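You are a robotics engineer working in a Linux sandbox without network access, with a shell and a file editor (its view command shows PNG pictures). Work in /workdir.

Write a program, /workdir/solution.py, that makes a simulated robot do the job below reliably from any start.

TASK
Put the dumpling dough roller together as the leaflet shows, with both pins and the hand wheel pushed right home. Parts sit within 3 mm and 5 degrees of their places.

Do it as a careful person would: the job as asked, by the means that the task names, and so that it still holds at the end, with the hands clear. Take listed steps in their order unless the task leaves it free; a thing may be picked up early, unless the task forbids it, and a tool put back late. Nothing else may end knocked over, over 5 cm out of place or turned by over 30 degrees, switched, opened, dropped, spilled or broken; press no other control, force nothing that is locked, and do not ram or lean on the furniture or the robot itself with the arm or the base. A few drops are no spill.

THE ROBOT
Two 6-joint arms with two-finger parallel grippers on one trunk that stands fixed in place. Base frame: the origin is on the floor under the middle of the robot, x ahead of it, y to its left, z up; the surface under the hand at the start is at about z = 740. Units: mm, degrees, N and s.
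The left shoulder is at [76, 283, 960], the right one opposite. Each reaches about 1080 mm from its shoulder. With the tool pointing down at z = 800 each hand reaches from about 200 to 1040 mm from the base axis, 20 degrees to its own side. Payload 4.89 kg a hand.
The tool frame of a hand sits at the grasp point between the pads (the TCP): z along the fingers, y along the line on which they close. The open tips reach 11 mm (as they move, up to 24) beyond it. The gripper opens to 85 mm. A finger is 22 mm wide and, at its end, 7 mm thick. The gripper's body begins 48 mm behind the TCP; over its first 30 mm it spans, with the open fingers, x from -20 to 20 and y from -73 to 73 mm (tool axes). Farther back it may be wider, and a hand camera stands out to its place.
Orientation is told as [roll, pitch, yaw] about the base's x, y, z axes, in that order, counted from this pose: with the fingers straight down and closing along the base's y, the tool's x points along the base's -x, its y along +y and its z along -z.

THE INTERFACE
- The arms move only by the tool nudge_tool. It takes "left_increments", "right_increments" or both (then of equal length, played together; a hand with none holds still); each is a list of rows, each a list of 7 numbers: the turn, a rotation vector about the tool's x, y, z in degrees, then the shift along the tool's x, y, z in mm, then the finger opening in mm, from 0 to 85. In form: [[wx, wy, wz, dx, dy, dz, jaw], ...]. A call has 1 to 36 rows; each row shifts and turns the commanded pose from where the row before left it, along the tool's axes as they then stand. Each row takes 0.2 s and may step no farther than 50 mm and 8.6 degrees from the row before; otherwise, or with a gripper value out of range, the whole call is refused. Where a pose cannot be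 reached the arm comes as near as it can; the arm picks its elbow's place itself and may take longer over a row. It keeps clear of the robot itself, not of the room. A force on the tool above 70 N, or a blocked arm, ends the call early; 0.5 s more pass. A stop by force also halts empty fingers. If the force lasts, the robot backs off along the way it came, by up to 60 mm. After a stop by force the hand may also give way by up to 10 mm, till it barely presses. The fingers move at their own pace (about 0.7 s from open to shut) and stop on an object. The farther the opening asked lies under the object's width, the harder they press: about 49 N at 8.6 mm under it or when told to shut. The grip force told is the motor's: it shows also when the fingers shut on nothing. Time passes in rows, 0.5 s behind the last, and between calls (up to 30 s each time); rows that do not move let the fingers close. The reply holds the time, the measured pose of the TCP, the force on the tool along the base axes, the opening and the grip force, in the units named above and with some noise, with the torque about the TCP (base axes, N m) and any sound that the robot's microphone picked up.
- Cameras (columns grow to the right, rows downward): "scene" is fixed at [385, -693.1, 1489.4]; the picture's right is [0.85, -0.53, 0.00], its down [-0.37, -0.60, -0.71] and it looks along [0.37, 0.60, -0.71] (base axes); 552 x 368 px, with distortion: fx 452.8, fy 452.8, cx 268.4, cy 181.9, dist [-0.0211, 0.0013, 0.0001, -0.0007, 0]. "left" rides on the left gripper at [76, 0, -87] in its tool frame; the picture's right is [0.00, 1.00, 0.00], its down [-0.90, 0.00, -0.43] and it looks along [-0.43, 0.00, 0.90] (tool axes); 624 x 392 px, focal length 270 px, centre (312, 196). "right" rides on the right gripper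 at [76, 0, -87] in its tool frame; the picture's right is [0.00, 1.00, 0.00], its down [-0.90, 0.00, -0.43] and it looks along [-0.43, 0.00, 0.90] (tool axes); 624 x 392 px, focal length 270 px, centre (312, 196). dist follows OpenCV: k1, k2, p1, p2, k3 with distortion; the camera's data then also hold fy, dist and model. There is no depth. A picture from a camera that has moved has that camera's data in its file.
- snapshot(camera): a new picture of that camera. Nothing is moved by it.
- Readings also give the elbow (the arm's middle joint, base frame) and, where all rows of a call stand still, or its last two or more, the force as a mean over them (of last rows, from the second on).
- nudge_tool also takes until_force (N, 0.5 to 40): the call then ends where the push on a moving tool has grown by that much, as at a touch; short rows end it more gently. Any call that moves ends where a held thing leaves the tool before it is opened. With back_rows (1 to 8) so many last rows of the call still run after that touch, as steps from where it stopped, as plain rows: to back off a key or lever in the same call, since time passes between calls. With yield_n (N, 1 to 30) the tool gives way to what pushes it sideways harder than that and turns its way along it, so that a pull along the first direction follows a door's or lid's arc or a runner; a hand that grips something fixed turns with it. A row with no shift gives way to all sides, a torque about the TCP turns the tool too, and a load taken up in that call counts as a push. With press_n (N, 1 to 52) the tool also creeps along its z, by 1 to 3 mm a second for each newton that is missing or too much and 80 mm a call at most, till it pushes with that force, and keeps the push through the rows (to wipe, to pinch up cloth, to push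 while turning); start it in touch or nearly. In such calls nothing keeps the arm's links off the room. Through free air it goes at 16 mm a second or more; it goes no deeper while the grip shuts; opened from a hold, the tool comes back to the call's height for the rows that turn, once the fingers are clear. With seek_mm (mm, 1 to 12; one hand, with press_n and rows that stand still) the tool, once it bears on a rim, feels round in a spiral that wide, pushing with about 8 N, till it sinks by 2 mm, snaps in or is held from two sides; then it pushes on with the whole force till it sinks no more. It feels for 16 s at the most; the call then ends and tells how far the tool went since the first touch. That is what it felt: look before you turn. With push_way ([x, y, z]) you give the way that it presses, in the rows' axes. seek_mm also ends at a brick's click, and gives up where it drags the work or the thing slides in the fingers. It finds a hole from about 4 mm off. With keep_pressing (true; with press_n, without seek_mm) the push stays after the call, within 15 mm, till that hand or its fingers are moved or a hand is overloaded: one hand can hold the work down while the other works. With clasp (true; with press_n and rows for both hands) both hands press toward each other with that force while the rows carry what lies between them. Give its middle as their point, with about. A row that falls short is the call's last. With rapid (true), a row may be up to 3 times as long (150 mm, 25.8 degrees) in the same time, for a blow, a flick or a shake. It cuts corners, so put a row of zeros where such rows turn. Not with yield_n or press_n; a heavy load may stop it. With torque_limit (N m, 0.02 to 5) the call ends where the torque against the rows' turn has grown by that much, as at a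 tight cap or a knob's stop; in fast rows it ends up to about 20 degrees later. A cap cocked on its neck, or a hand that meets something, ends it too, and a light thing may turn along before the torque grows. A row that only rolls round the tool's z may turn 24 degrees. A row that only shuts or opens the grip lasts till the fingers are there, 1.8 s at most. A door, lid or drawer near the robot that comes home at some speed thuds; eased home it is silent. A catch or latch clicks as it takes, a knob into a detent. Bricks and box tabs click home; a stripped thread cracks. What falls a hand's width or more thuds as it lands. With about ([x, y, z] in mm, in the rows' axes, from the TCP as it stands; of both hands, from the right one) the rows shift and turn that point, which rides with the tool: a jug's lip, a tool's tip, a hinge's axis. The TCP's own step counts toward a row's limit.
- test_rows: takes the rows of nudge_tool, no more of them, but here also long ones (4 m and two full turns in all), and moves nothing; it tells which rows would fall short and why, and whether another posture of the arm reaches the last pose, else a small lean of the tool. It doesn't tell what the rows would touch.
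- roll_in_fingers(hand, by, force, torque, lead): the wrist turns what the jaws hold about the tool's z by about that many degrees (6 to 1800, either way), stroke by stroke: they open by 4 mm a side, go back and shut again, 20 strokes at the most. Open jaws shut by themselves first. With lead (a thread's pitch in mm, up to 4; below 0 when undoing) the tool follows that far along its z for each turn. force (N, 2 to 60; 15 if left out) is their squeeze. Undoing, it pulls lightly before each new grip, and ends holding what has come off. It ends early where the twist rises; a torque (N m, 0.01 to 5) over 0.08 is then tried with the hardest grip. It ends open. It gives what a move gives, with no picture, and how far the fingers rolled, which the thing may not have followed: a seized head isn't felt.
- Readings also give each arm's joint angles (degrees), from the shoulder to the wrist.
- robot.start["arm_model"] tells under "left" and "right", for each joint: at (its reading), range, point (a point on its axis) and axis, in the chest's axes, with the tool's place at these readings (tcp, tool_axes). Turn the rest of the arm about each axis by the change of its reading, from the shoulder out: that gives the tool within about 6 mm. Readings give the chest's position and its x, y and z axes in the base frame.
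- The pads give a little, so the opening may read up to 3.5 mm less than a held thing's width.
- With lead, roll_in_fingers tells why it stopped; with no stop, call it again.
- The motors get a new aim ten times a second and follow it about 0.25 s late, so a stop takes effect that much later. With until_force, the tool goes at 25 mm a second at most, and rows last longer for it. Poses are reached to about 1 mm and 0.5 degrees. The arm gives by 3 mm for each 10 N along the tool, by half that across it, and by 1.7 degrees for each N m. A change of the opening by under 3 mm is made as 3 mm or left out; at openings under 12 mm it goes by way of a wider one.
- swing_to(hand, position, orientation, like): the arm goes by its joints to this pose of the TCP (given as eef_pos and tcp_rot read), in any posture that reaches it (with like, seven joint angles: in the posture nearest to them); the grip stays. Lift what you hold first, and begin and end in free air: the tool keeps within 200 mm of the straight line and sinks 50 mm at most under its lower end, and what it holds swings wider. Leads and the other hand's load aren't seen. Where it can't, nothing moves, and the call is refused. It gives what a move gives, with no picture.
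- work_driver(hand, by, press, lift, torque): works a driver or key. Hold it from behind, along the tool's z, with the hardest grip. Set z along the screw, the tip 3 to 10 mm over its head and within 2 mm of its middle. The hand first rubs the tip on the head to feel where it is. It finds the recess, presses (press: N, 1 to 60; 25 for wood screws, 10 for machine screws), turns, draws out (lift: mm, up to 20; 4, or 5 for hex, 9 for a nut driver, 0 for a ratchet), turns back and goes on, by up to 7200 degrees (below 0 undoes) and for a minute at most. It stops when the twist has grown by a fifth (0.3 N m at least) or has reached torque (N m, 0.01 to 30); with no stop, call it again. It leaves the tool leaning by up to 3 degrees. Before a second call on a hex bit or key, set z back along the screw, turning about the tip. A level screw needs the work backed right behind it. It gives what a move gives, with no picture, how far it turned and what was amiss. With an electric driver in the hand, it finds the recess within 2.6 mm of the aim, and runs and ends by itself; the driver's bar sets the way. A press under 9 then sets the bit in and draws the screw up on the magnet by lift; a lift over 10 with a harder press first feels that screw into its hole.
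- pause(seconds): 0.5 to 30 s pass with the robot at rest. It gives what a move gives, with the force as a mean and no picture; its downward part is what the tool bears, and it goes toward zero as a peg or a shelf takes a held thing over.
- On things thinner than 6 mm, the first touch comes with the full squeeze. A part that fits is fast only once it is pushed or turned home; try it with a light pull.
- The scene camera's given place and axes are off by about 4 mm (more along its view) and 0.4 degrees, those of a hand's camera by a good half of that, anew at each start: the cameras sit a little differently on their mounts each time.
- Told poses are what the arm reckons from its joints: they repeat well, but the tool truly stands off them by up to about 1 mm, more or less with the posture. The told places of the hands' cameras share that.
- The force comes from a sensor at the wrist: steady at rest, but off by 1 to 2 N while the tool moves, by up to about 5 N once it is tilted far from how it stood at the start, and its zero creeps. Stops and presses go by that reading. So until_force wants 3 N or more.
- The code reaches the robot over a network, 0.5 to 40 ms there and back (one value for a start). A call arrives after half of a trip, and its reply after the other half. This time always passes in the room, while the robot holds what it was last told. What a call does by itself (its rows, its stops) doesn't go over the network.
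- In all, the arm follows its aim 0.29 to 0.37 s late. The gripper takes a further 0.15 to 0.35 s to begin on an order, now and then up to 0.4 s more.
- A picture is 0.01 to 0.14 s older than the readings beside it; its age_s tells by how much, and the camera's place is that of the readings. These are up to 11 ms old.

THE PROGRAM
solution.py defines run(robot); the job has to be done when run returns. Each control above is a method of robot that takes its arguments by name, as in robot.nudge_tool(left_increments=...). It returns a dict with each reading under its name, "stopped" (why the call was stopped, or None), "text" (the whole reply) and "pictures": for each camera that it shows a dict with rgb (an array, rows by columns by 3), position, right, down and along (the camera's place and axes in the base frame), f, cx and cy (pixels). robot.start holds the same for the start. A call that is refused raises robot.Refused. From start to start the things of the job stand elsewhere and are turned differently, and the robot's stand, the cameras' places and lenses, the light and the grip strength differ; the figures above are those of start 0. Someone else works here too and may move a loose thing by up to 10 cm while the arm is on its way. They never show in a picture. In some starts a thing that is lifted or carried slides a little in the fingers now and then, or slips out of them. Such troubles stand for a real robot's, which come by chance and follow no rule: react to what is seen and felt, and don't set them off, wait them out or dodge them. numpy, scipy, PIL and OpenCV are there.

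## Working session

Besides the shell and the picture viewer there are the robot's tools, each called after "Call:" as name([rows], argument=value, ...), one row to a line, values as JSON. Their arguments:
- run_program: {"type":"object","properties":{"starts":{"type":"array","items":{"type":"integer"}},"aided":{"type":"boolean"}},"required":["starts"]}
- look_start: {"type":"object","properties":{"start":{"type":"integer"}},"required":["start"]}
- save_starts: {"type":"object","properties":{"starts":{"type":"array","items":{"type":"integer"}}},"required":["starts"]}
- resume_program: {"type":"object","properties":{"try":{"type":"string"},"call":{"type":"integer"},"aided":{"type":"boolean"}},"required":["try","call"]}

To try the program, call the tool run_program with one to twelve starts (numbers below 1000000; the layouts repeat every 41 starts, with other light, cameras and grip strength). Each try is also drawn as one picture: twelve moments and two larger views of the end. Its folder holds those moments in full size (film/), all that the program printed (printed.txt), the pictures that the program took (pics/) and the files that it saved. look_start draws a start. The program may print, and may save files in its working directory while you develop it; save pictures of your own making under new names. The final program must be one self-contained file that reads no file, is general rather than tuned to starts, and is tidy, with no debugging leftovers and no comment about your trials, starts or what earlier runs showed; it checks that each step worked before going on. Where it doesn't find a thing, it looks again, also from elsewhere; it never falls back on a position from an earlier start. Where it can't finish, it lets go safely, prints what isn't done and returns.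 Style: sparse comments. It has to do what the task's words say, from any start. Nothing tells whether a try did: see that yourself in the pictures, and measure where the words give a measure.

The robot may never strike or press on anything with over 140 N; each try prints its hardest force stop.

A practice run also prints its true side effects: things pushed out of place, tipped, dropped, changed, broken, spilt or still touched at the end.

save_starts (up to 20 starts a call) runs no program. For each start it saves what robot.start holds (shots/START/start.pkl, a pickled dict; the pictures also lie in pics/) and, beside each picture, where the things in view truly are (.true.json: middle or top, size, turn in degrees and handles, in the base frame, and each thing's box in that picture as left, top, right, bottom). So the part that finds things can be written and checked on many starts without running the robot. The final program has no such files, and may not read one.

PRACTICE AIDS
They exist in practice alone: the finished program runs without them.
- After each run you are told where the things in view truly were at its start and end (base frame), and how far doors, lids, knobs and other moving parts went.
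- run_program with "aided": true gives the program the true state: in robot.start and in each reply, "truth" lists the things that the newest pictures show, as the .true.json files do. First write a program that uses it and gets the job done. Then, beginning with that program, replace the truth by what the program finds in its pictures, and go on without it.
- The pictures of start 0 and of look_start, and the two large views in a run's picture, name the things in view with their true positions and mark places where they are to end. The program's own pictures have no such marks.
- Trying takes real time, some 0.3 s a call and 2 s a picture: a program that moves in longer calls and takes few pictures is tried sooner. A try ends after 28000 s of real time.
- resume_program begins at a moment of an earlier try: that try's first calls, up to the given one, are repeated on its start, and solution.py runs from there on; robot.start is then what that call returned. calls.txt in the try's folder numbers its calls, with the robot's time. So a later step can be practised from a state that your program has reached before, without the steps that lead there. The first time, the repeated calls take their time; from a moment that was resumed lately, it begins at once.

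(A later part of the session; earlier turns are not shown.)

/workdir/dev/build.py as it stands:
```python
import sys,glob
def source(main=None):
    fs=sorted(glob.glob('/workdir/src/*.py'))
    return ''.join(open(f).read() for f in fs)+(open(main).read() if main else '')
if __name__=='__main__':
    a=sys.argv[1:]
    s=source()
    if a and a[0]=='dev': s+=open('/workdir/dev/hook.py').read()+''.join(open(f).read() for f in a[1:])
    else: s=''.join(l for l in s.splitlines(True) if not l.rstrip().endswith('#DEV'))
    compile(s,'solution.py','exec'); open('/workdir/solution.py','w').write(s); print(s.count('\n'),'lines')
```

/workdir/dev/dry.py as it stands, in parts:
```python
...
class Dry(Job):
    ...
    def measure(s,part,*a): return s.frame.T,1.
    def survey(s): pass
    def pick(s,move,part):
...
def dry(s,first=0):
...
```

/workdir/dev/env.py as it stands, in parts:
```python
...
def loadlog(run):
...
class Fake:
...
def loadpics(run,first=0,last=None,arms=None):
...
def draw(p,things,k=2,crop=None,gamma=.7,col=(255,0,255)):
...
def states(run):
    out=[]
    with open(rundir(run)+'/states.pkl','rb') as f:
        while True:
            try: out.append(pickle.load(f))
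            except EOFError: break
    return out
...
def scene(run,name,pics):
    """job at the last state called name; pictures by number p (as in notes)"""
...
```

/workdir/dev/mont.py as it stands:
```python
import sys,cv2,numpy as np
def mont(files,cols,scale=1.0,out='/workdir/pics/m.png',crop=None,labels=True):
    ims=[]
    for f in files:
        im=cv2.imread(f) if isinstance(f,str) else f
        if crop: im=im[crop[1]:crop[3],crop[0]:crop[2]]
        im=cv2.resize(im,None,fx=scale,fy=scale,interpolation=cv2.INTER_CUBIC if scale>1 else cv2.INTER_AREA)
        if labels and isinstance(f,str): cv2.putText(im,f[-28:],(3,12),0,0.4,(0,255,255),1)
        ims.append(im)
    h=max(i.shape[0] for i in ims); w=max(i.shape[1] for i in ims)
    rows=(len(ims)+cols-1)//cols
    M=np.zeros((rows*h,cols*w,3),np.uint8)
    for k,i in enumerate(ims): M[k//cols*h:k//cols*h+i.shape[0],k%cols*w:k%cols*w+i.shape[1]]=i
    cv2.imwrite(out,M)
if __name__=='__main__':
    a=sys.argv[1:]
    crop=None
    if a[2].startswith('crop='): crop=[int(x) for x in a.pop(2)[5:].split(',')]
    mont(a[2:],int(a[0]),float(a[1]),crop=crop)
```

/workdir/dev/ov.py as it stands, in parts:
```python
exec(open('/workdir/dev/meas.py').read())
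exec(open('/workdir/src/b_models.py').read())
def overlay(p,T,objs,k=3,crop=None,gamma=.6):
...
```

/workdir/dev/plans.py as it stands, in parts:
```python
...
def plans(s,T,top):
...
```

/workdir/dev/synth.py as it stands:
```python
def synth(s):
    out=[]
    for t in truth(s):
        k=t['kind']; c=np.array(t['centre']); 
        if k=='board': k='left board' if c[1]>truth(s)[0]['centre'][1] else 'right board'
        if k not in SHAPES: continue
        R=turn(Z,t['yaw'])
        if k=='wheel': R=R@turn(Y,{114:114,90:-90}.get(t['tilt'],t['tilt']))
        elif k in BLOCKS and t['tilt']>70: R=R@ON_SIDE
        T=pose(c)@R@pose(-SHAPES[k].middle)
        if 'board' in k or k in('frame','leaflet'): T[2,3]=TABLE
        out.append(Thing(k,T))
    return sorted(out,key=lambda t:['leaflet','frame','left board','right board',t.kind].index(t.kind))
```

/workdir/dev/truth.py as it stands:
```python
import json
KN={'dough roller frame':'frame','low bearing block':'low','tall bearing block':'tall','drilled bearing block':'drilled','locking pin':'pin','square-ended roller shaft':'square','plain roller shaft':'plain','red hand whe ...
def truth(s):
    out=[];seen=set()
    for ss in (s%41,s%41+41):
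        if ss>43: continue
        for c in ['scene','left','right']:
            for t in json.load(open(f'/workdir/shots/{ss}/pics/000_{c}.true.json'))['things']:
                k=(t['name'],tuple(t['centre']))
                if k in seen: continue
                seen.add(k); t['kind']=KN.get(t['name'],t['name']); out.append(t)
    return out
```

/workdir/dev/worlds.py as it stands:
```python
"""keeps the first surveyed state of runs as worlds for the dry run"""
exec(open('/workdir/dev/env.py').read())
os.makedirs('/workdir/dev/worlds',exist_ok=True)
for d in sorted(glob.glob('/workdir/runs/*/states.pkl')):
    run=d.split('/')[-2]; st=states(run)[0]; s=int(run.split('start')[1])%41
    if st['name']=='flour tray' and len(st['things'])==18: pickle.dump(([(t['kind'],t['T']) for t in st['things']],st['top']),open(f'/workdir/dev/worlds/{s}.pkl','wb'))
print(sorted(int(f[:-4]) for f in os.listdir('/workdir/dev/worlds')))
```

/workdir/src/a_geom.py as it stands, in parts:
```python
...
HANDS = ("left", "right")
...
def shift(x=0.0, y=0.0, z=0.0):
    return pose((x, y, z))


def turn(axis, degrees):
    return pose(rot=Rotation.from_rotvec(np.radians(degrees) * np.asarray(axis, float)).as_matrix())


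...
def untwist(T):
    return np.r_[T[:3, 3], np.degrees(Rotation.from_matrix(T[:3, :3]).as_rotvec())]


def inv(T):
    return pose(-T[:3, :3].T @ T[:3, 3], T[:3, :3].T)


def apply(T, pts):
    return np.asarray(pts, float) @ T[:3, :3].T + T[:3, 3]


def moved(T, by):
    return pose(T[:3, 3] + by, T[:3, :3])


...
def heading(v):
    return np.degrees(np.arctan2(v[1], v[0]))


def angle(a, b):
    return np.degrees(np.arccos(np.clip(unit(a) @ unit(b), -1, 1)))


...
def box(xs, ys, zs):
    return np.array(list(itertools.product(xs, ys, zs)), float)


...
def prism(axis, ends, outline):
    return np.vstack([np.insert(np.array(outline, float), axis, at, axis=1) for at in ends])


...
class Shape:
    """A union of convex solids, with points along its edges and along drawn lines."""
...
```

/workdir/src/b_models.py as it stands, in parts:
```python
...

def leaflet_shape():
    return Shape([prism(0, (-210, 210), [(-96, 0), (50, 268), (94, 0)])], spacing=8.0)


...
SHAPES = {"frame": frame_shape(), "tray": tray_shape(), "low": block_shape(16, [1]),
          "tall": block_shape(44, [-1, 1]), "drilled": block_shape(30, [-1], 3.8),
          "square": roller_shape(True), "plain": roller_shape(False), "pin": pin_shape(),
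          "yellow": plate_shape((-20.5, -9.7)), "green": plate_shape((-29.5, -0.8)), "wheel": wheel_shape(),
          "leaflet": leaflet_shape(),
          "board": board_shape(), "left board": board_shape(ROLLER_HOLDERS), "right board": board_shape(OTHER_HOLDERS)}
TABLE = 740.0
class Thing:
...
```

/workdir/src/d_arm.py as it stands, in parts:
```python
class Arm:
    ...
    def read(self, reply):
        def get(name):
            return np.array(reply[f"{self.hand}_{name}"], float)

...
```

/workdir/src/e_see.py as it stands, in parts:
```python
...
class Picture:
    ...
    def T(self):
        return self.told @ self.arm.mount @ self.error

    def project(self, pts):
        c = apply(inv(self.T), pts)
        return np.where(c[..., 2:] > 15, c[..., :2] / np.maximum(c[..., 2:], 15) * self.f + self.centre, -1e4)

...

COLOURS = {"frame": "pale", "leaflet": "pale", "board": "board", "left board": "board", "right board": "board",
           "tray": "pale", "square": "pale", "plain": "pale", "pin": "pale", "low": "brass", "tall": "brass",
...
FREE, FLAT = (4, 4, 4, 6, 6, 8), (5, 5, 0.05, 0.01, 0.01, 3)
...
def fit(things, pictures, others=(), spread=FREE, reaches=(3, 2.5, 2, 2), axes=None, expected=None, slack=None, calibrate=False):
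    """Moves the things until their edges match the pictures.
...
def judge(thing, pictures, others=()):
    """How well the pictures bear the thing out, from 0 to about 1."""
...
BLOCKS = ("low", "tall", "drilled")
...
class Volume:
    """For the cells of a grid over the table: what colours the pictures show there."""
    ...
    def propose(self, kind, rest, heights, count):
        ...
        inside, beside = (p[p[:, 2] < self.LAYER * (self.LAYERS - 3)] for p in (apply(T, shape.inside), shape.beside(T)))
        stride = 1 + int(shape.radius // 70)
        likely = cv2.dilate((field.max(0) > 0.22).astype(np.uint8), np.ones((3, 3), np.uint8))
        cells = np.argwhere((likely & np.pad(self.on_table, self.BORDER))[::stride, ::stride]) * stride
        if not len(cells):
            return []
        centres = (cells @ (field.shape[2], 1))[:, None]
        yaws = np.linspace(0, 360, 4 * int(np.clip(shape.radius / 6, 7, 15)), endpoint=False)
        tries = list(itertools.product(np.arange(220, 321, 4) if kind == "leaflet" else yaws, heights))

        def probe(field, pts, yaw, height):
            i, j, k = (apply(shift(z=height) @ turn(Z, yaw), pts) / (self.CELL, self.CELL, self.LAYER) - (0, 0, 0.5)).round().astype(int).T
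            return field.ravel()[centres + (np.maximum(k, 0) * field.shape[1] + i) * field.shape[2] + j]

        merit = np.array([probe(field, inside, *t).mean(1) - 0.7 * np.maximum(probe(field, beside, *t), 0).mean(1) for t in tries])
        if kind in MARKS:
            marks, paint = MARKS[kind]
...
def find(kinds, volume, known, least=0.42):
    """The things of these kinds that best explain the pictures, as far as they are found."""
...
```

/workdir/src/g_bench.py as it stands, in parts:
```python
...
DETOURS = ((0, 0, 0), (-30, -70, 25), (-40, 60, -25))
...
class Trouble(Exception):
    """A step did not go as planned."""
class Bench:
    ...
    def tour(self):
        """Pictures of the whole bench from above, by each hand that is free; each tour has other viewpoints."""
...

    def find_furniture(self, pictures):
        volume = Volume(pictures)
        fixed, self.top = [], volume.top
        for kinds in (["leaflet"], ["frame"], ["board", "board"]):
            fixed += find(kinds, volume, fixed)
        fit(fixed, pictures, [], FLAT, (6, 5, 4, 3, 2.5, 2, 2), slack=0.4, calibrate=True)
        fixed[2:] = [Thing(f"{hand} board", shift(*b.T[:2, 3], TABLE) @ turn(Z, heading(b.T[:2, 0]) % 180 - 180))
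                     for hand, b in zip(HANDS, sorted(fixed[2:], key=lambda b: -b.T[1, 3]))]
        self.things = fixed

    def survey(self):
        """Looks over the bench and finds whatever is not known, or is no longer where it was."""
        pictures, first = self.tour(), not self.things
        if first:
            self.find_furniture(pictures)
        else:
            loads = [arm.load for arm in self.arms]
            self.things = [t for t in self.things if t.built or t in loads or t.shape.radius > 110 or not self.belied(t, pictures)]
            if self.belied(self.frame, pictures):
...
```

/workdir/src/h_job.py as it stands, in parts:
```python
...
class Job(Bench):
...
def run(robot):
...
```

View /workdir/pics/m.png

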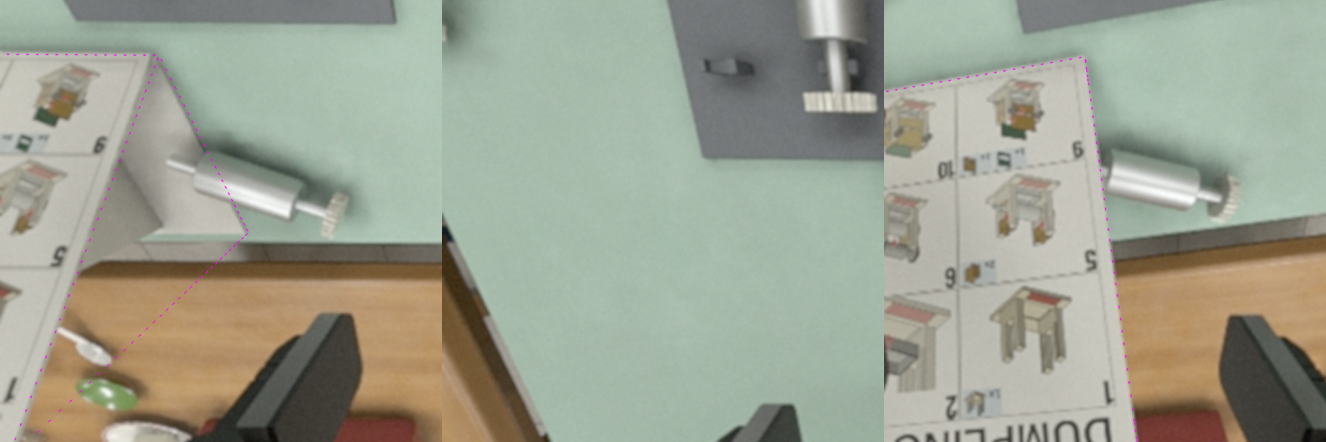

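```bash
cd /workdir && cat > /tmp/t.py <<'EOF'
exec(open('/workdir/dev/env.py').read())
job,P=scene('018_start3',0,range(1,17))
L=job.things[0]; p=P[2]
u=np.clip(p.project(apply(L.T,(-210,10,90))),130,(624-130,392-130)).astype(int)
for px in ((163,228),(247,233),(121,160)):
    uv=u-130+np.array(px)/1.7; d=p.T[:3,:3]@np.r_[(uv-p.centre)/p.f,1]; e=p.T[:3,3]; print(apply(inv(L.T),e+d*(742-e[2])/d[2]))
EOF
python3 /tmp/t.py
python3 - <<'EOF'
p='/workdir/src/b_models.py'; s=open(p).read()
s=s.replace('''    return Shape([prism(0, (-210, 210), [(-96, 0), (50, 268), (94, 0)])], spacing=8.0)''','''    return Shape([prism(0, (-210, 210), [(-96, 0), (50, 268), (53, 266), (-91, 0)]), box((-210, 210), (-94, 94), (0, 2)),
                  prism(0, (-128, 128), [(-94, 0), (30, 228), (85, 0)])], spacing=8.0)''')
open(p,'w').write(s)
EOF
cat > dev/resurvey.py <<'EOF'
"""python3 dev/resurvey.py run...: the first survey again from the run's pictures, against the truth"""
exec(open('/workdir/dev/env.py').read())
def resurvey(run,save=True):
    s=int(run.split('start')[1]); L=loadlog(run); t0=time.time()
    job=Job(Fake(L[0][2])); arms,P=loadpics(run,arms=dict(zip(HANDS,job.arms)),last=18 if run<'013' else 16)
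    if run<'013': P=P[1:9]+P[10:]
    job.tour=lambda: P; global note; note=lambda *a: 0; job.survey(); out=[]
    for t in truth(s):
        c=[x for x in job.things if x.kind==t['kind']]
        if not c: out.append('MISSING '+t['kind']) if t['kind'] in SHAPES and t['kind']!='board' else 0; continue
        x=min(c,key=lambda x:np.linalg.norm(x.middle-t['centre'])); d=np.linalg.norm(x.middle-t['centre']); tilt=angle(x.T[:3,2],Z)
        if x.kind=='tall': tilt=min(tilt,180-tilt)
        if d>3.5 or x.kind in BLOCKS+('tray',) and abs(tilt-t['tilt'])>12 or x.score<.55: out.append(f"{x.kind} d{d:.0f} tilt {tilt:.0f}/{t['tilt']} s{x.score:.2f}")
    print(run,f'{time.time()-t0:.0f}s leaflet {job.things[0].score:.2f}',untwist(job.things[0].T)[[0,1,5]].round(),out,flush=True)
    if save and len(job.things)==18: pickle.dump(([(t.kind,t.T) for t in job.things],job.top),open(f'/workdir/dev/worlds/{s%41}.pkl','wb'))
    return job,P
if __name__=='__main__':
    for r in sys.argv[1:]: resurvey(r)
EOF
(python3 dev/resurvey.py 018_start3 012_start9 018_start34 018_start10 & python3 dev/resurvey.py 012_start21 012_start13 012_start35 012_start12; wait) 2>&1 | tail -12
```

```text
[-120.99   88.71    2.03]
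[-209.69   95.07    2.02]
[-123.43    4.27    2.02]
018_start3 35s leaflet 0.70 [749. -52. -67.] ['MISSING plain', 'tray d576 tilt 4/7 s0.44', 'board d15 tilt 0/0 s0.72']
012_start21 35s leaflet 0.70 [807. -32.  33.] ['tray d325 tilt 3/0 s0.43', 'board d581 tilt 0/0 s0.75']
012_start13 33s leaflet 0.54 [1201.  -52.  -90.] ['tray d579 tilt 179/7 s0.49']
012_start9 35s leaflet 0.53 [1026.   91.  -87.] []
012_start35 31s leaflet 0.77 [1115. -225.  -89.] []
018_start34 33s leaflet 0.77 [ 915. -138.  -90.] ['tray d1 tilt 1/0 s0.50']
012_start12 32s leaflet 0.72 [ 927. -115.  -92.] []
018_start10 33s leaflet 0.65 [ 763. -146.   14.] ['tray d478 tilt 8/0 s0.46', 'board d15 tilt 0/0 s0.58']
```

```bash
cd /workdir && python3 - <<'EOF'
p='/workdir/src/b_models.py'; s=open(p).read()
s=s.replace('''def leaflet_shape():
    return Shape([prism(0, (-210, 210), [(-96, 0), (50, 268), (53, 266), (-91, 0)]), box((-210, 210), (-94, 94), (0, 2)),
                  prism(0, (-128, 128), [(-94, 0), (30, 228), (85, 0)])], spacing=8.0)''','''def leaflet_shape():
    return Shape([prism(0, (-210, 210), [(-96, 0), (50, 268), (53, 266), (-91, 0)]), box((-210, 210), (-94, 94), (0, 2)),
                  prism(0, (-122, 122), [(-94, 0), (30, 228), (89, 0)])], spacing=8.0)''')
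s=s.replace('''          "leaflet": leaflet_shape(),
''','''          "stand": Shape([prism(0, (-210, 210), [(-96, 0), (50, 268), (94, 0)])], spacing=8.0), "leaflet": leaflet_shape(),
''')
open(p,'w').write(s)
p='/workdir/src/e_see.py'; s=open(p).read()
s=s.replace('''COLOURS = {"frame": "pale", "leaflet": "pale", "board"''','''COLOURS = {"frame": "pale", "stand": "pale", "leaflet": "pale", "board"''')
s=s.replace('''if kind == "leaflet" else yaws''','''if kind == "stand" else yaws''')
open(p,'w').write(s)
p='/workdir/src/g_bench.py'; s=open(p).read()
i=s.index('    def find_furniture('); j=s.index('    def survey(')
s=s[:i]+'''    def find_furniture(self, pictures):
        """Finds the leaflet's stand, the frame and both boards; adds more pictures where these do not do."""
        for _ in DETOURS:
            volume, fixed = Volume(pictures), []
            for kinds in (["stand"], ["frame"], ["board", "board"]):
                fixed += find(kinds, volume, fixed)
            if len(fixed) == 4:
                break
            pictures += self.tour()
        else:
            raise Trouble("the frame, the boards and the leaflet are not all to be seen")
        fit(fixed, pictures, [], FLAT, (6, 5, 4, 3, 2.5, 2, 2), slack=0.4, calibrate=True)
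        fixed[0].kind, fixed[0].shape = "leaflet", SHAPES["leaflet"]
        fixed[2:] = [Thing(f"{hand} board", shift(*b.T[:2, 3], TABLE) @ turn(Z, heading(b.T[:2, 0]) % 180 - 180))
                     for hand, b in zip(HANDS, sorted(fixed[2:], key=lambda b: -b.T[1, 3]))]
        self.things, self.top = fixed, volume.top

'''+s[j:]
open(p,'w').write(s)
EOF
(python3 dev/resurvey.py 018_start3 012_start9 018_start11 018_start10 & python3 dev/resurvey.py 012_start21 012_start13 012_start35 018_start39; wait) 2>&1 | tail -12; (python3 dev/dry.py 3 10 11 & python3 dev/dry.py 39 35 21; wait) | cut -c1-330
```

```text
018_start3 34s leaflet 0.71 [971. -48. -90.] []
012_start21 35s leaflet 0.72 [1031.  -34.  -90.] []
012_start13 30s leaflet 0.85 [1130.  -52.  -91.] []
012_start9 32s leaflet 0.76 [1029.   92.  -89.] []
012_start35 30s leaflet 0.51 [1110. -226.  -87.] []
018_start11 32s leaflet 0.72 [1081.  -79.  -91.] []
018_start39 33s leaflet 0.71 [976.   5. -89.] []
018_start10 33s leaflet 0.64 [977. -97. -89.] []
39 [747. -23.  12.] 47s hand wheel: no grip serves for the hand wheel
3 [749. -52. -67.] 64s hand wheel 18.6 r62 r69 l69 l60; hand wheel 7.4 l69 l60; push hand wheel
35 [ 855. -174.  -95.] 63s low wheel 8.4 l0 l0 r0 r0; tall wheel 9.3 l45 l45 r45 r45; plain roller 4.7 l19 l38; push hand wheel; hand wheel: no eye
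10 [ 763. -146.   14.] 55s hand wheel: no grip serves for the hand wheel
11 [855. -97. -19.] 60s low wheel 4.6 r30 r30; square-ended roller 5.8 l3 l0 r0 r0; tall wheel 5.2 l0 l0 r15 r15; hand wheel: no grip serves for the hand wheel
21 [807. -32.  33.] 69s low wheel 6.0 l14 l15; drilled wheel 13.7 l15 l15 l45 l45 l15 l15; drilled wheel 8.2 l45 l45 l15 l15; hand wheel 22.5 r1 r11 l79 l24 l73 l45; hand wheel 17.4 l79 l24 l73 l45; hand wheel 6.6 l73 l45; push hand wheel
```

```bash
cd /workdir
python3 dev/build.py dev
```

```text
1686 lines
```

Call:
run_program(starts=[36,0], aided=true)

```text
start 36: the program ran to its end; ended at 707 s after 354 calls; force stops 0; side effects: none; picture: runs/019_start36/film.png
truly, at the start (base frame, mm): dough roller frame middle [795.0, 0.0, 813.0], turned -90.0 degrees; low bearing block middle [677.0, 365.0, 755.0], turned -90.0 degrees; tall bearing block middle [677.0, 290.0, 769.0], turned -90.0 degrees; drilled bearing block middle [677.0, 215.0, 762.0], turned -90.0 degrees; locking pin middle [543.0, -340.0, 749.0], turned 101.0 degrees; low bearing block middle [792.0, 421.0, 753.0], turned -75.0 degrees; tall bearing block middle [771.0, 332.0, 769.0], turned 136.0 degrees; drilled bearing block middle [914.0, -96.0, 755.0], turned 116.0 degrees; locking pin middle [698.0, -388.0, 767.0], turned -90.0 degrees; square-ended roller shaft middle [830.0, 289.0, 776.0], turned -90.0 degrees; plain roller shaft middle [961.0, 322.0, 767.0], turned -176.0 degrees; red hand wheel middle [847.0, -383.0, 806.0], turned -90.0 degrees; flour tray middle [543.0, -237.0, 752.0], turned -82.0 degrees; yellow guard plate middle [795.0, -225.0, 806.0], turned -90.0 degrees; green outlet plate middle [885.0, -225.0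, 806.0], turned -90.0 degrees; grey parts board middle [795.0, 290.0, 758.0], turned -90.0 degrees
truly, at the end (base frame, mm): dough roller frame middle [791.0, -4.0, 813.0], turned -89.0 degrees; drilled bearing block middle [790.0, 52.0, 871.0], turned -89.0 degrees; locking pin middle [783.0, -60.0, 874.0], turned -89.0 degrees; tall bearing block middle [790.0, 52.0, 834.0], turned 91.0 degrees; drilled bearing block middle [793.0, -60.0, 871.0], turned 91.0 degrees; locking pin middle [780.0, 52.0, 874.0], turned -89.0 degrees; square-ended roller shaft middle [791.0, -11.0, 812.0], turned -89.0 degrees; plain roller shaft middle [791.0, 3.0, 856.0], turned -89.0 degrees; red hand wheel middle [793.0, -107.0, 811.0], turned -89.0 degrees; flour tray middle [791.0, -4.0, 760.0], turned 92.0 degrees; yellow guard plate middle [761.0, -4.0, 849.0], turned -88.0 degrees; green outlet plate middle [821.0, -3.0, 849.0], turned -88.0 degrees
The dough roller is assembled.

start 0: the program ran to its end; ended at 784 s after 411 calls; force stops 0; side effects: none; picture: runs/019_start0/film.png
truly, at the start (base frame, mm): dough roller frame middle [745.0, 51.0, 813.0], turned -112.0 degrees; low bearing block middle [577.0, 415.0, 755.0], turned -90.0 degrees; tall bearing block middle [577.0, 340.0, 769.0], turned -90.0 degrees; drilled bearing block middle [577.0, 265.0, 762.0], turned -90.0 degrees; locking pin middle [593.0, -293.0, 767.0], turned -93.0 degrees; low bearing block middle [708.0, 469.0, 754.0], turned 40.0 degrees; tall bearing block middle [788.0, 313.0, 769.0], turned 35.0 degrees; drilled bearing block middle [804.0, 243.0, 762.0], turned 69.0 degrees; locking pin middle [590.0, -351.0, 767.0], turned -93.0 degrees; square-ended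 roller shaft middle [730.0, 339.0, 776.0], turned -90.0 degrees; plain roller shaft middle [857.0, 441.0, 767.0], turned 153.0 degrees; red hand wheel middle [938.0, -235.0, 753.0], turned 161.0 degrees; flour tray middle [559.0, -221.0, 759.0], turned -7.0 degrees; yellow guard plate middle [696.0, -193.0, 806.0], turned -93.0 degrees; green outlet plate middle [785.0, -198.0, 806.0], turned -93.0 degrees; grey parts board middle [695.0, 340.0, 758.0], turned -90.0 degrees
truly, at the end (base frame, mm): dough roller frame middle [745.0, 51.0, 813.0], turned -112.0 degrees; tall bearing block middle [724.0, -1.0, 834.0], turned -112.0 degrees; drilled bearing block middle [724.0, -1.0, 871.0], turned -112.0 degrees; locking pin middle [757.0, 106.0, 874.0], turned -112.0 degrees; low bearing block middle [724.0, -1.0, 804.0], turned -112.0 degrees; drilled bearing block middle [766.0, 103.0, 871.0], turned 68.0 degrees; locking pin middle [590.0, -351.0, 767.0], turned -93.0 degrees; square-ended roller shaft middle [742.0, 43.0, 812.0], turned -112.0 degrees; plain roller shaft middle [747.0, 56.0, 856.0], turned -112.0 degrees; red hand wheel middle [938.0, -235.0, 753.0], turned 161.0 degrees; flour tray middle [745.0, 51.0, 760.0], turned -112.0 degrees; yellow guard plate middle [696.0, -193.0, 806.0], turned -93.0 degrees; green outlet plate middle [785.0, -198.0, 806.0], turned -93.0 degrees; grey parts board middle [695.0, 340.0, 758.0], turned -90.0 degrees
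Stopped: the pin part is not where it was.
Not in place: pin on the gear side, pin on the wheel side, green plate, yellow plate, hand wheel.
```

```bash
cd /workdir && egrep -v "chain|again|lifted" runs/019_start36/notes.txt | egrep " in | on |seated|push|TROUBLE|TEXT|shaft|MOVED|laid|lies" | cut -d' ' -f1,3- | cut -c1-120 | grep -v side | tail -42; echo; egrep -v "chain|again|  frame" runs/019_start0/notes.txt | grep -A22 -m1 "pin on the" | cut -c1-170
```

```text
c107 t236   in 16.51 16 [0.6 0.5 -0.8] [-0.6 0.3 16.5 0.3 0.2 0.1]
c110 t240   seated 0.20 [-0.4 0.4 -0.3 0.1 0.0 -0.2]
c121 t268   in 1.37 0 [0.5 0.2 -2.3] [-0.6 -0.1 1.4 -0.3 0.5 -0.0]
c124 t272   seated 0.70 [-0.3 -0.5 1.1 -0.3 0.7 0.0]
c135 t296   in 74.88 0 [0.1 -0.0 -1.6] [0.2 0.3 74.9 0.1 -0.2 -0.0]
c139 t300   in 74.65 0 [0.4 0.4 -2.0] [-0.3 0.3 74.6 0.5 -0.0 -0.0]
c143 t307   in 0.40 0 [0.4 0.2 -2.0] [-0.3 -0.5 0.4 -0.4 -0.1 -0.0]
c146 t310   seated 0.65 [0.2 0.2 -0.0 0.2 0.3 0.0]
c158 t338   in -0.85 0 [1.5 0.9 -1.1] [0.0 -0.2 -0.9 -0.1 0.1 -0.3]
c161 t342   seated 0.72 [0.1 0.6 0.9 -0.2 -0.4 0.1]
c172 t370   in 0.77 0 [2.0 0.9 -1.6] [0.1 0.5 0.6 0.4 0.1 0.3]
c175 t373   seated 0.67 [0.5 -0.1 1.1 0.5 -0.5 -0.0]
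c186 t398   in 3.68 4 [0.4 0.2 -1.6] [-0.2 0.3 3.7 0.1 -0.3 -0.0]
c189 t402   seated 0.85 [0.4 0.3 1.8 0.4 -0.6 -0.6]
c201 t430   in 30.69 4 [0.5 0.3 0.5] [-0.6 0.2 30.7 0.1 0.1 -0.1]
c205 t434   in 31.16 4 [0.5 -0.3 -1.3] [0.5 -0.1 31.2 -0.0 -0.0 -0.1]
c209 t438   in 30.82 4 [0.7 0.1 0.9] [-0.8 -0.0 30.8 -0.1 0.0 0.4]
c215 t447   in 30.84 4 [0.5 0.3 0.8] [0.4 0.6 30.8 -0.1 -0.1 -0.2]
c220 t451   in 30.91 4 [0.5 -0.4 -0.4] [0.3 -1.0 30.9 -0.1 0.1 0.1]
c225 t455   in 31.31 4 [0.5 -0.2 -1.3] [-0.8 -0.4 31.3 0.0 -0.3 0.2]
c230 t459   in 31.25 4 [0.4 -0.0 -1.4] [0.0 0.4 31.3 0.0 0.2 -0.4]
c235 t463   in 31.19 4 [0.2 -0.1 0.4] [1.1 -0.2 31.2 -0.3 -0.0 0.2]
c240 t467   in 31.02 4 [0.7 -0.4 1.4] [-1.1 0.4 31.0 0.1 -0.1 0.2]
c245 t471   in 31.00 4 [0.4 0.2 0.8] [0.6 0.8 31.0 -0.1 -0.2 0.1]
c250 t476   in 5.95 4 [1.2 -0.6 -1.7] [0.4 -0.8 5.9 0.0 0.3 -0.1]
c254 t479   seated 0.87 [0.3 0.2 -0.3 0.2 -0.9 -0.2]
c267 t513   in 5.50 0 [0.6 0.6 -2.6] [-0.5 -5.5 -1.3 -0.0 -0.2 0.0]
c268 t514   on -0.69 [1.1 -2.1 -0.6] [-0.1 0.7 -1.6 -0.0 -0.2 0.0]
c272 t519   seated 0.25 [-0.1 0.7 -2.4 1.0 -0.3 -0.2]
c284 t548   in 0.66 0 [-0.1 -1.0 -0.1] [-0.1 -0.7 -0.5 -0.1 -0.2 0.1]
c288 t552   seated 0.58 [-0.4 -0.3 -1.2 0.2 -0.2 -0.2]
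c301 t586   in -0.07 0 [1.1 -0.1 1.1] [0.6 -0.1 -0.1 0.2 -0.1 0.1]
c305 t589   seated 0.89 [-0.8 -0.6 -0.7 -0.2 -0.1 0.3]
c319 t625   in 96.42 0 [0.5 -0.0 1.1] [0.7 -0.7 96.4 0.1 -0.0 -0.0]
c324 t633   in -0.19 0 [0.9 0.1 1.8] [-0.2 -0.2 -0.2 -0.2 0.0 0.2]
c328 t636   seated 0.88 [-0.4 -0.3 0.2 -0.2 0.0 0.2]
c340 t670   shaft 0.40 [0.3 -0.2 72.4 -0.3 0.6 0.2] -0.28
c342 t674   in 8.96 8 [0.7 0.4 -1.7] [9.0 -0.0 0.1 0.0 -0.1 -0.2]
c346 t677   seated 0.85 [8.4 -0.4 -0.2 0.8 -0.2 -0.1]
c346 t677   push right [26.2 -0.1 21.0 -178.7 -0.0 18.8] 10
c351 t698   pushed 2.85 False [6.7 -0.7 0.5]
c353 t700   seated 0.79 [-3.1 -0.7 -0.8 0.6 -0.0 -0.1]

c275 p80 t500 pin on the gear side 0.00 left short 0 at [592.8 -294.0 766.1] G [0.0 -43.0 14.6 127.3 -127.3 0.0]
c279 p81 t511   pick 0.66 0.76 [-0.9 0.5 -0.3 1.0 -0.0 0.3]
c283 p81 t518   lifted 0.30 [-0.3 -0.1 -0.7]
c283 p81 t518  pin on the gear side 0.00 left short 0
c288 p82 t531   in 32.29 0 [0.4 0.9 -3.2] [0.5 -32.3 -1.0 -0.1 -0.1 -0.2]
c289 p82 t534   on -1.96 [0.7 -3.3 -5.3] [0.5 2.0 -2.3 -0.2 -0.2 -0.1]
c293 p83 t538   seated 0.26 [0.0 0.8 -2.6 0.7 -0.3 0.1]
c293 p83 t538 pin on the gear side 0.00 left short 0 at [757.3 105.9 872.3] G [0.0 -43.0 14.6 127.3 -127.3 0.0]
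c296 p84 t542   pick 0.21 0.76 [0.8 1.1 -0.1 0.8 -0.0 -0.3]
c296 p84 t542 TROUBLE the pin part is not where it was
c330 p100 t609 survey leaflet 0.81 frame 0.79 wheel 0.99 yellow 0.93 green 0.89 drilled 0.76 drilled 0.76 low 0.73 tall 0.68 low 0.65 tall 0.67 square 0.72 plain 0.65 tra
c330 p100 t609 pin on the gear side 0.00 left short 0 at [757.3 105.9 872.3] G [0.0 -43.0 14.6 127.3 -127.3 0.0]
c334 p101 t622   pick 0.22 0.76 [-0.1 0.7 0.1 0.4 -0.0 0.3]
c334 p101 t622 TROUBLE the pin part is not where it was
c368 p117 t688 survey leaflet 0.81 frame 0.79 wheel 0.99 yellow 0.93 green 0.89 drilled 0.76 drilled 0.76 low 0.73 tall 0.68 low 0.65 tall 0.67 square 0.72 plain 0.65 tra
c368 p117 t688 pin on the gear side 0.00 left short 0 at [757.3 105.9 872.3] G [0.0 -43.0 14.6 127.3 -127.3 0.0]
c372 p118 t700   pick 0.22 0.76 [0.5 0.8 -0.0 0.4 0.0 0.0]
c372 p118 t700 TROUBLE the pin part is not where it was
c406 p134 t767 survey leaflet 0.81 frame 0.79 wheel 0.99 yellow 0.93 green 0.89 drilled 0.76 drilled 0.76 low 0.73 tall 0.68 low 0.65 tall 0.67 square 0.72 plain 0.65 tra
c406 p134 t767 pin on the gear side 0.00 left short 0 at [757.3 105.9 872.3] G [0.0 -43.0 14.6 127.3 -127.3 0.0]
c410 p135 t779   pick 0.21 0.76 [0.5 1.0 -0.0 0.4 0.0 -0.1]
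c410 p135 t779 TROUBLE the pin part is not where it was
c410 p135 t779 GAVE UP the pin part is not where it was
```

```bash
cd /workdir && grep -A12 -m1 "drilled block on the wheel" runs/019_start36/notes.txt | cut -c1-170 | egrep -v "chain"; cat > /tmp/t.py <<'EOF'
exec(open('/workdir/dev/env.py').read())
L=loadlog('019_start36'); last={}
for i,(n,kw,rep) in enumerate(L):
    for t in rep.get('truth') or []:
        if t['name'] in('dough roller frame','square-ended roller shaft') and i>120 and last.get(t['name'])!=(t['centre'],t['yaw']): last[t['name']]=(t['centre'],t['yaw']); print(i,t['name'][:6],t['centre'],t['yaw'],t['tilt'],end='; ')
print()
for i in range(346,354):
    n,kw,rep=L[i]
    if n=='nudge_tool': h='right' if 'right_increments' in kw else 'left'; print(i,h,len(kw[h+'_increments']),rep[h+'_eef_pos'],rep[h+'_wrist_force'],rep['stopped'])
job,P=scene('019_start0',-2,[83]); j2,P2=scene('019_start36',-1,[43,45])
pin=min(job.things,key=lambda t:np.linalg.norm(t.middle-(757,106,874))+99*(t.kind!='pin'))
mont([draw(P[0],job.things,2,(170,120,450,330))]+[draw(p,[j2.frame],2,(170,120,450,330)) for p in P2[:1]],2)
EOF
python3 /tmp/t.py; grep -n "c19[0-9] \|c20[0-9] " runs/019_start36/notes.txt | cut -c1-20 | head -3
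```

```text
c189 p54 t402 drilled block on the wheel side 1.33 right short 4 at [914.7 -95.9 754.5] G [-0.0 7.8 29.0 119.3 119.3 -15.7]
c193 p55 t416   pick 0.67 0.73 [0.4 -0.4 0.0 0.2 -0.5 -0.2]
c197 p55 t423   lifted 0.40 [-0.2 -0.7 -2.1]
c197 p55 t423  drilled block on the wheel side 0.61 right short 4
c199 p56 t427   frame 0.89 [-1.1 -0.1 0.3 0.1 0.0 -0.0] [0.2 -0.1 0.2] part 0.77 [-0.3 -0.0 -0.6 0.0 0.2 0.0]
c201 p56 t430   in 30.69 4 [0.5 0.3 0.5] [-0.6 0.2 30.7 0.1 0.1 -0.1]
c203 p57 t431   frame 0.90 [-1.3 0.0 0.4 0.1 0.0 0.0] [0.2 -0.2 0.1] part 0.76 [-0.4 -0.0 -0.1 0.0 0.9 -0.0]
c205 p57 t434   in 31.16 4 [0.5 -0.3 -1.3] [0.5 -0.1 31.2 -0.0 -0.0 -0.1]
c207 p58 t435   frame 0.90 [-1.2 -0.3 0.3 0.0 0.0 -0.0] [0.2 -0.1 0.2] part 0.77 [-0.1 -0.0 -0.1 0.0 0.0 0.0]
c209 p58 t438   in 30.82 4 [0.7 0.1 0.9] [-0.8 -0.0 30.8 -0.1 0.0 0.4]
c211 p58 t444   posted [0.0 299.4 80.2] [-0.0 1.0 -0.0]
c213 p60 t444   frame 0.89 0.92 [-1.2 -0.2 0.3 -0.0 -0.0 0.1] [0.2 -0.0 0.2] [-0.2 -0.2 0.0] part 0.75 0.58 [0.0 -0.0 -0.4 0.0 0.4 0.0]
121 dough  [791.0, -4.0, 813.0] -89.0 0; 121 square [791.0, -13.0, 812.0] -89.0 2; 351 square [791.0, -11.0, 812.0] -89.0 0; 
347 left 36 [449.6, 518.5, 1062.9] [0.6, -0.3, 0.1] None
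348 right 21 [795.3, -139.7, 877.3] [-0.1, -1.1, -0.1] None
349 right 1 [795.2, -139.7, 877.4] [0.1, -1.1, -0.1] None
350 right 4 [794.4, -131.0, 833.3] [-0.2, -1.2, -0.1] None
351 right 12 [793.9, -112.3, 832.8] [-0.6, -6.7, 0.5] None
352 right 8 [794.3, -139.7, 876.7] [-0.4, -1.0, -0.6] None
109:c193 p55 t416   
110:c197 p55 t423   
111:c197 p55 t423   
```

```bash
cd /workdir && awk '{c=substr($1,2)+0} c>50 && c<108' runs/019_start36/notes.txt | egrep -v "chain|lifted" | cut -d' ' -f1,4- | cut -c1-125; cat > /tmp/t.py <<'EOF'
exec(open('/workdir/dev/env.py').read())
L=loadlog('019_start36'); last={}
for i,(n,kw,rep) in enumerate(L):
    for t in rep.get('truth') or []:
        if t['name'] in('dough roller frame',) and i<122 and last.get(t['name'])!=(t['centre'],t['yaw']): last[t['name']]=(t['centre'],t['yaw']); print(i,t['name'][:6],t['centre'],t['yaw'],t['tilt'],end='; ')
EOF
python3 /tmp/t.py
```

```text
c51   in 4.74 0 [-3.9 1.8 -2.9] [-1.3 0.2 4.7 -0.1 -0.4 -0.1]
c53   frame 0.73 [0.7 -0.7 0.8 -0.1 -0.1 0.1] [-0.3 -0.1 0.3] part 0.68 [1.4 0.1 0.6 -0.5 -2.2 -0.3]
c55   frame 0.74 [1.2 -0.8 0.8 -0.2 -0.1 0.4] [-0.2 -0.3 0.3] part 0.68 [0.1 0.1 0.4 -0.1 -0.3 0.1]
c57   FRAME MOVED
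c57   frame 0.51 [-0.0 -0.0 0.8 0.0 0.0 -0.0] [0.1 -0.5 0.2] part 0.65 [0.8 0.0 0.3 0.0 -1.0 -0.1]
c60   in 10.13 0 [0.2 -0.2 -0.6] [0.5 0.6 10.1 -0.6 -1.1 0.2]
c62   posted [-376.7 0.0 100.9] [1.0 0.0 0.0]
c64   FRAME MOVED
c64   frame 0.70 0.83 [0.0 0.0 0.5 -0.0 -0.0 -0.0] [-0.2 -0.8 0.2] [-0.4 0.3 -0.5] part 0.62 0.68 [-2.3 0.2 -1.0 0.6 3.0 0.6]
c67   frame 0.73 0.84 [0.4 -0.6 0.8 -0.1 -0.0 -0.1] [-0.3 -0.5 0.4] [-0.6 0.3 -0.3] part 0.62 0.64 [-0.6 0.2 -0.7 0.0 1.0 0.3
c70   FRAME MOVED
c70   frame 0.74 0.83 [-0.0 0.0 0.7 -0.1 -0.0 -0.0] [-0.2 -0.5 0.3] [-0.5 0.4 0.0] part 0.64 0.62 [0.0 0.1 -0.1 0.3 -0.1 -0.3
c72   in 1.56 0 [-2.6 -0.8 -0.7] [-0.1 0.2 1.6 0.2 -0.0 0.2]
c76   frame 0.76 0.83 [0.2 -0.2 0.7 -0.1 -0.0 -0.1] [0.0 -0.2 0.3] [-0.5 0.3 0.0] part 0.64 0.61 [-0.1 -0.1 -1.2 -1.4 0.3 0.2
c76   seated 0.64 [-0.4 0.2 0.4 -1.2 0.2 0.4]
c76 low block on the gear side 2.60 left short 16 at [677.3 365.1 755.9] G [0.0 0.0 22.5 127.3 -127.3 0.0]
c80   pick 0.76 0.74 [0.1 0.3 -0.4 -0.9 -0.9 0.3]
c84  low block on the gear side 2.00 left short 16
c86   frame 0.91 [0.4 -0.3 0.5 -0.1 -0.0 0.0] [-0.3 -0.1 0.2] part 0.75 [-0.6 0.0 0.5 -0.0 0.7 -0.0]
c88   in 90.07 16 [-0.3 0.4 1.7] [0.1 -0.4 90.1 -0.2 0.3 0.0]
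c90   frame 0.91 [0.3 -0.4 0.5 -0.1 -0.1 0.0] [-0.4 -0.1 0.2] part 0.74 [-0.2 0.0 0.2 0.0 0.0 -0.0]
c92   in 15.95 16 [0.7 1.9 -0.4] [-0.3 0.1 15.9 0.1 -0.2 0.0]
c95   frame 0.93 [-0.1 -0.2 0.7 -0.1 -0.0 0.1] [0.1 -0.1 0.3] part 0.25 [0.2 -0.1 -0.3 -0.0 -0.2 0.1]
c95   frame 0.93 [-0.4 -0.2 0.6 -0.1 -0.0 0.1] [0.3 -0.1 0.3] part 0.26 [0.8 -0.1 0.3 0.0 0.2 0.2]
c95   seated 0.26 [1.3 0.0 -0.3 0.1 0.2 0.2]
c95 low block on the wheel side 2.87 left short 16 at [790.9 420.6 754.2] G [0.0 0.0 22.5 127.3 -127.3 0.0]
c98   pick 0.68 0.73 [-0.5 1.2 -0.0 0.6 -0.3 0.1]
c102  low block on the wheel side 2.09 left short 16
c105   frame 0.93 [-0.3 -0.5 0.5 -0.1 0.0 0.0] [-0.3 -0.1 0.2] part 0.70 [-0.9 0.0 0.4 -0.0 -0.6 -0.0]
c107   in 16.51 16 [0.6 0.5 -0.8] [-0.6 0.3 16.5 0.3 0.2 0.1]
0 dough  [795.0, 0.0, 813.0] -90.0 0; 54 dough  [795.0, -1.0, 813.0] -90.0 0; 56 dough  [794.0, -3.0, 815.0] -89.0 1; 58 dough  [794.0, -6.0, 818.0] -89.0 4; 60 dough  [792.0, -3.0, 813.0] -88.0 0; 65 dough  [792.0, -3.0, 814.0] -88.0 0; 66 dough  [792.0, -3.0, 813.0] -88.0 0; 68 dough  [791.0, -4.0, 813.0] -89.0 0; 
```

```bash
cd /workdir && grep -h "seated" runs/019_start*/notes.txt | awk '{printf "%s %s %s | ", $1,$2,$5}'; cat > /tmp/t.py <<'EOF'
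exec(open('/workdir/dev/env.py').read())
def pic(run,call,k,kind):
    S=states(run); i=min(i for i,s in enumerate(S) if s['call']>=call); job,P=scene(run,i,[k]); p=P[0]
    t=min([t for t in job.things if t.kind==kind],key=lambda t:np.linalg.norm(t.middle-p.T[:3,3]))
    judge(t,P,job.things); print(t.parts)
    u=np.clip(p.project(apply(t.T,(0,-40*(kind=='pin'),0))),55,(624-55,392-55)).astype(int); return draw(p,[t],3.6,(u[0]-55,u[1]-55,u[0]+55,u[1]+55))
n=[l.split() for l in open('/workdir/runs/019_start36/notes.txt') if 'seated' in l]
mont([pic('019_start0',293,83,'pin'),pic('019_start36',95,int(n[1][1][1:]),'low'),pic('019_start36',110,int(n[2][1][1:]),'low')],3)
EOF
python3 /tmp/t.py
```

```text
c53 p20 0.68 | c88 p30 0.57 | c123 p40 0.65 | c138 p43 0.66 | c158 p47 0.59 | c175 p51 0.56 | c191 p54 0.64 | c240 p70 0.90 | c275 p80 0.86 | c293 p83 0.26 | c76 p30 0.64 | c95 p34 0.26 | c110 p37 0.20 | c124 p40 0.70 | c146 p45 0.65 | c161 p48 0.72 | c175 p51 0.67 | c189 p54 0.85 | c254 p76 0.87 | c272 p79 0.25 | c288 p82 0.58 | c305 p87 0.89 | c328 p94 0.88 | c346 p99 0.85 | c353 p100 0.79 | [ 0.69 -0.32  0.    0.33]
[0.5 0.  0.  0. ]
[0.39 0.   0.   0.  ]
```

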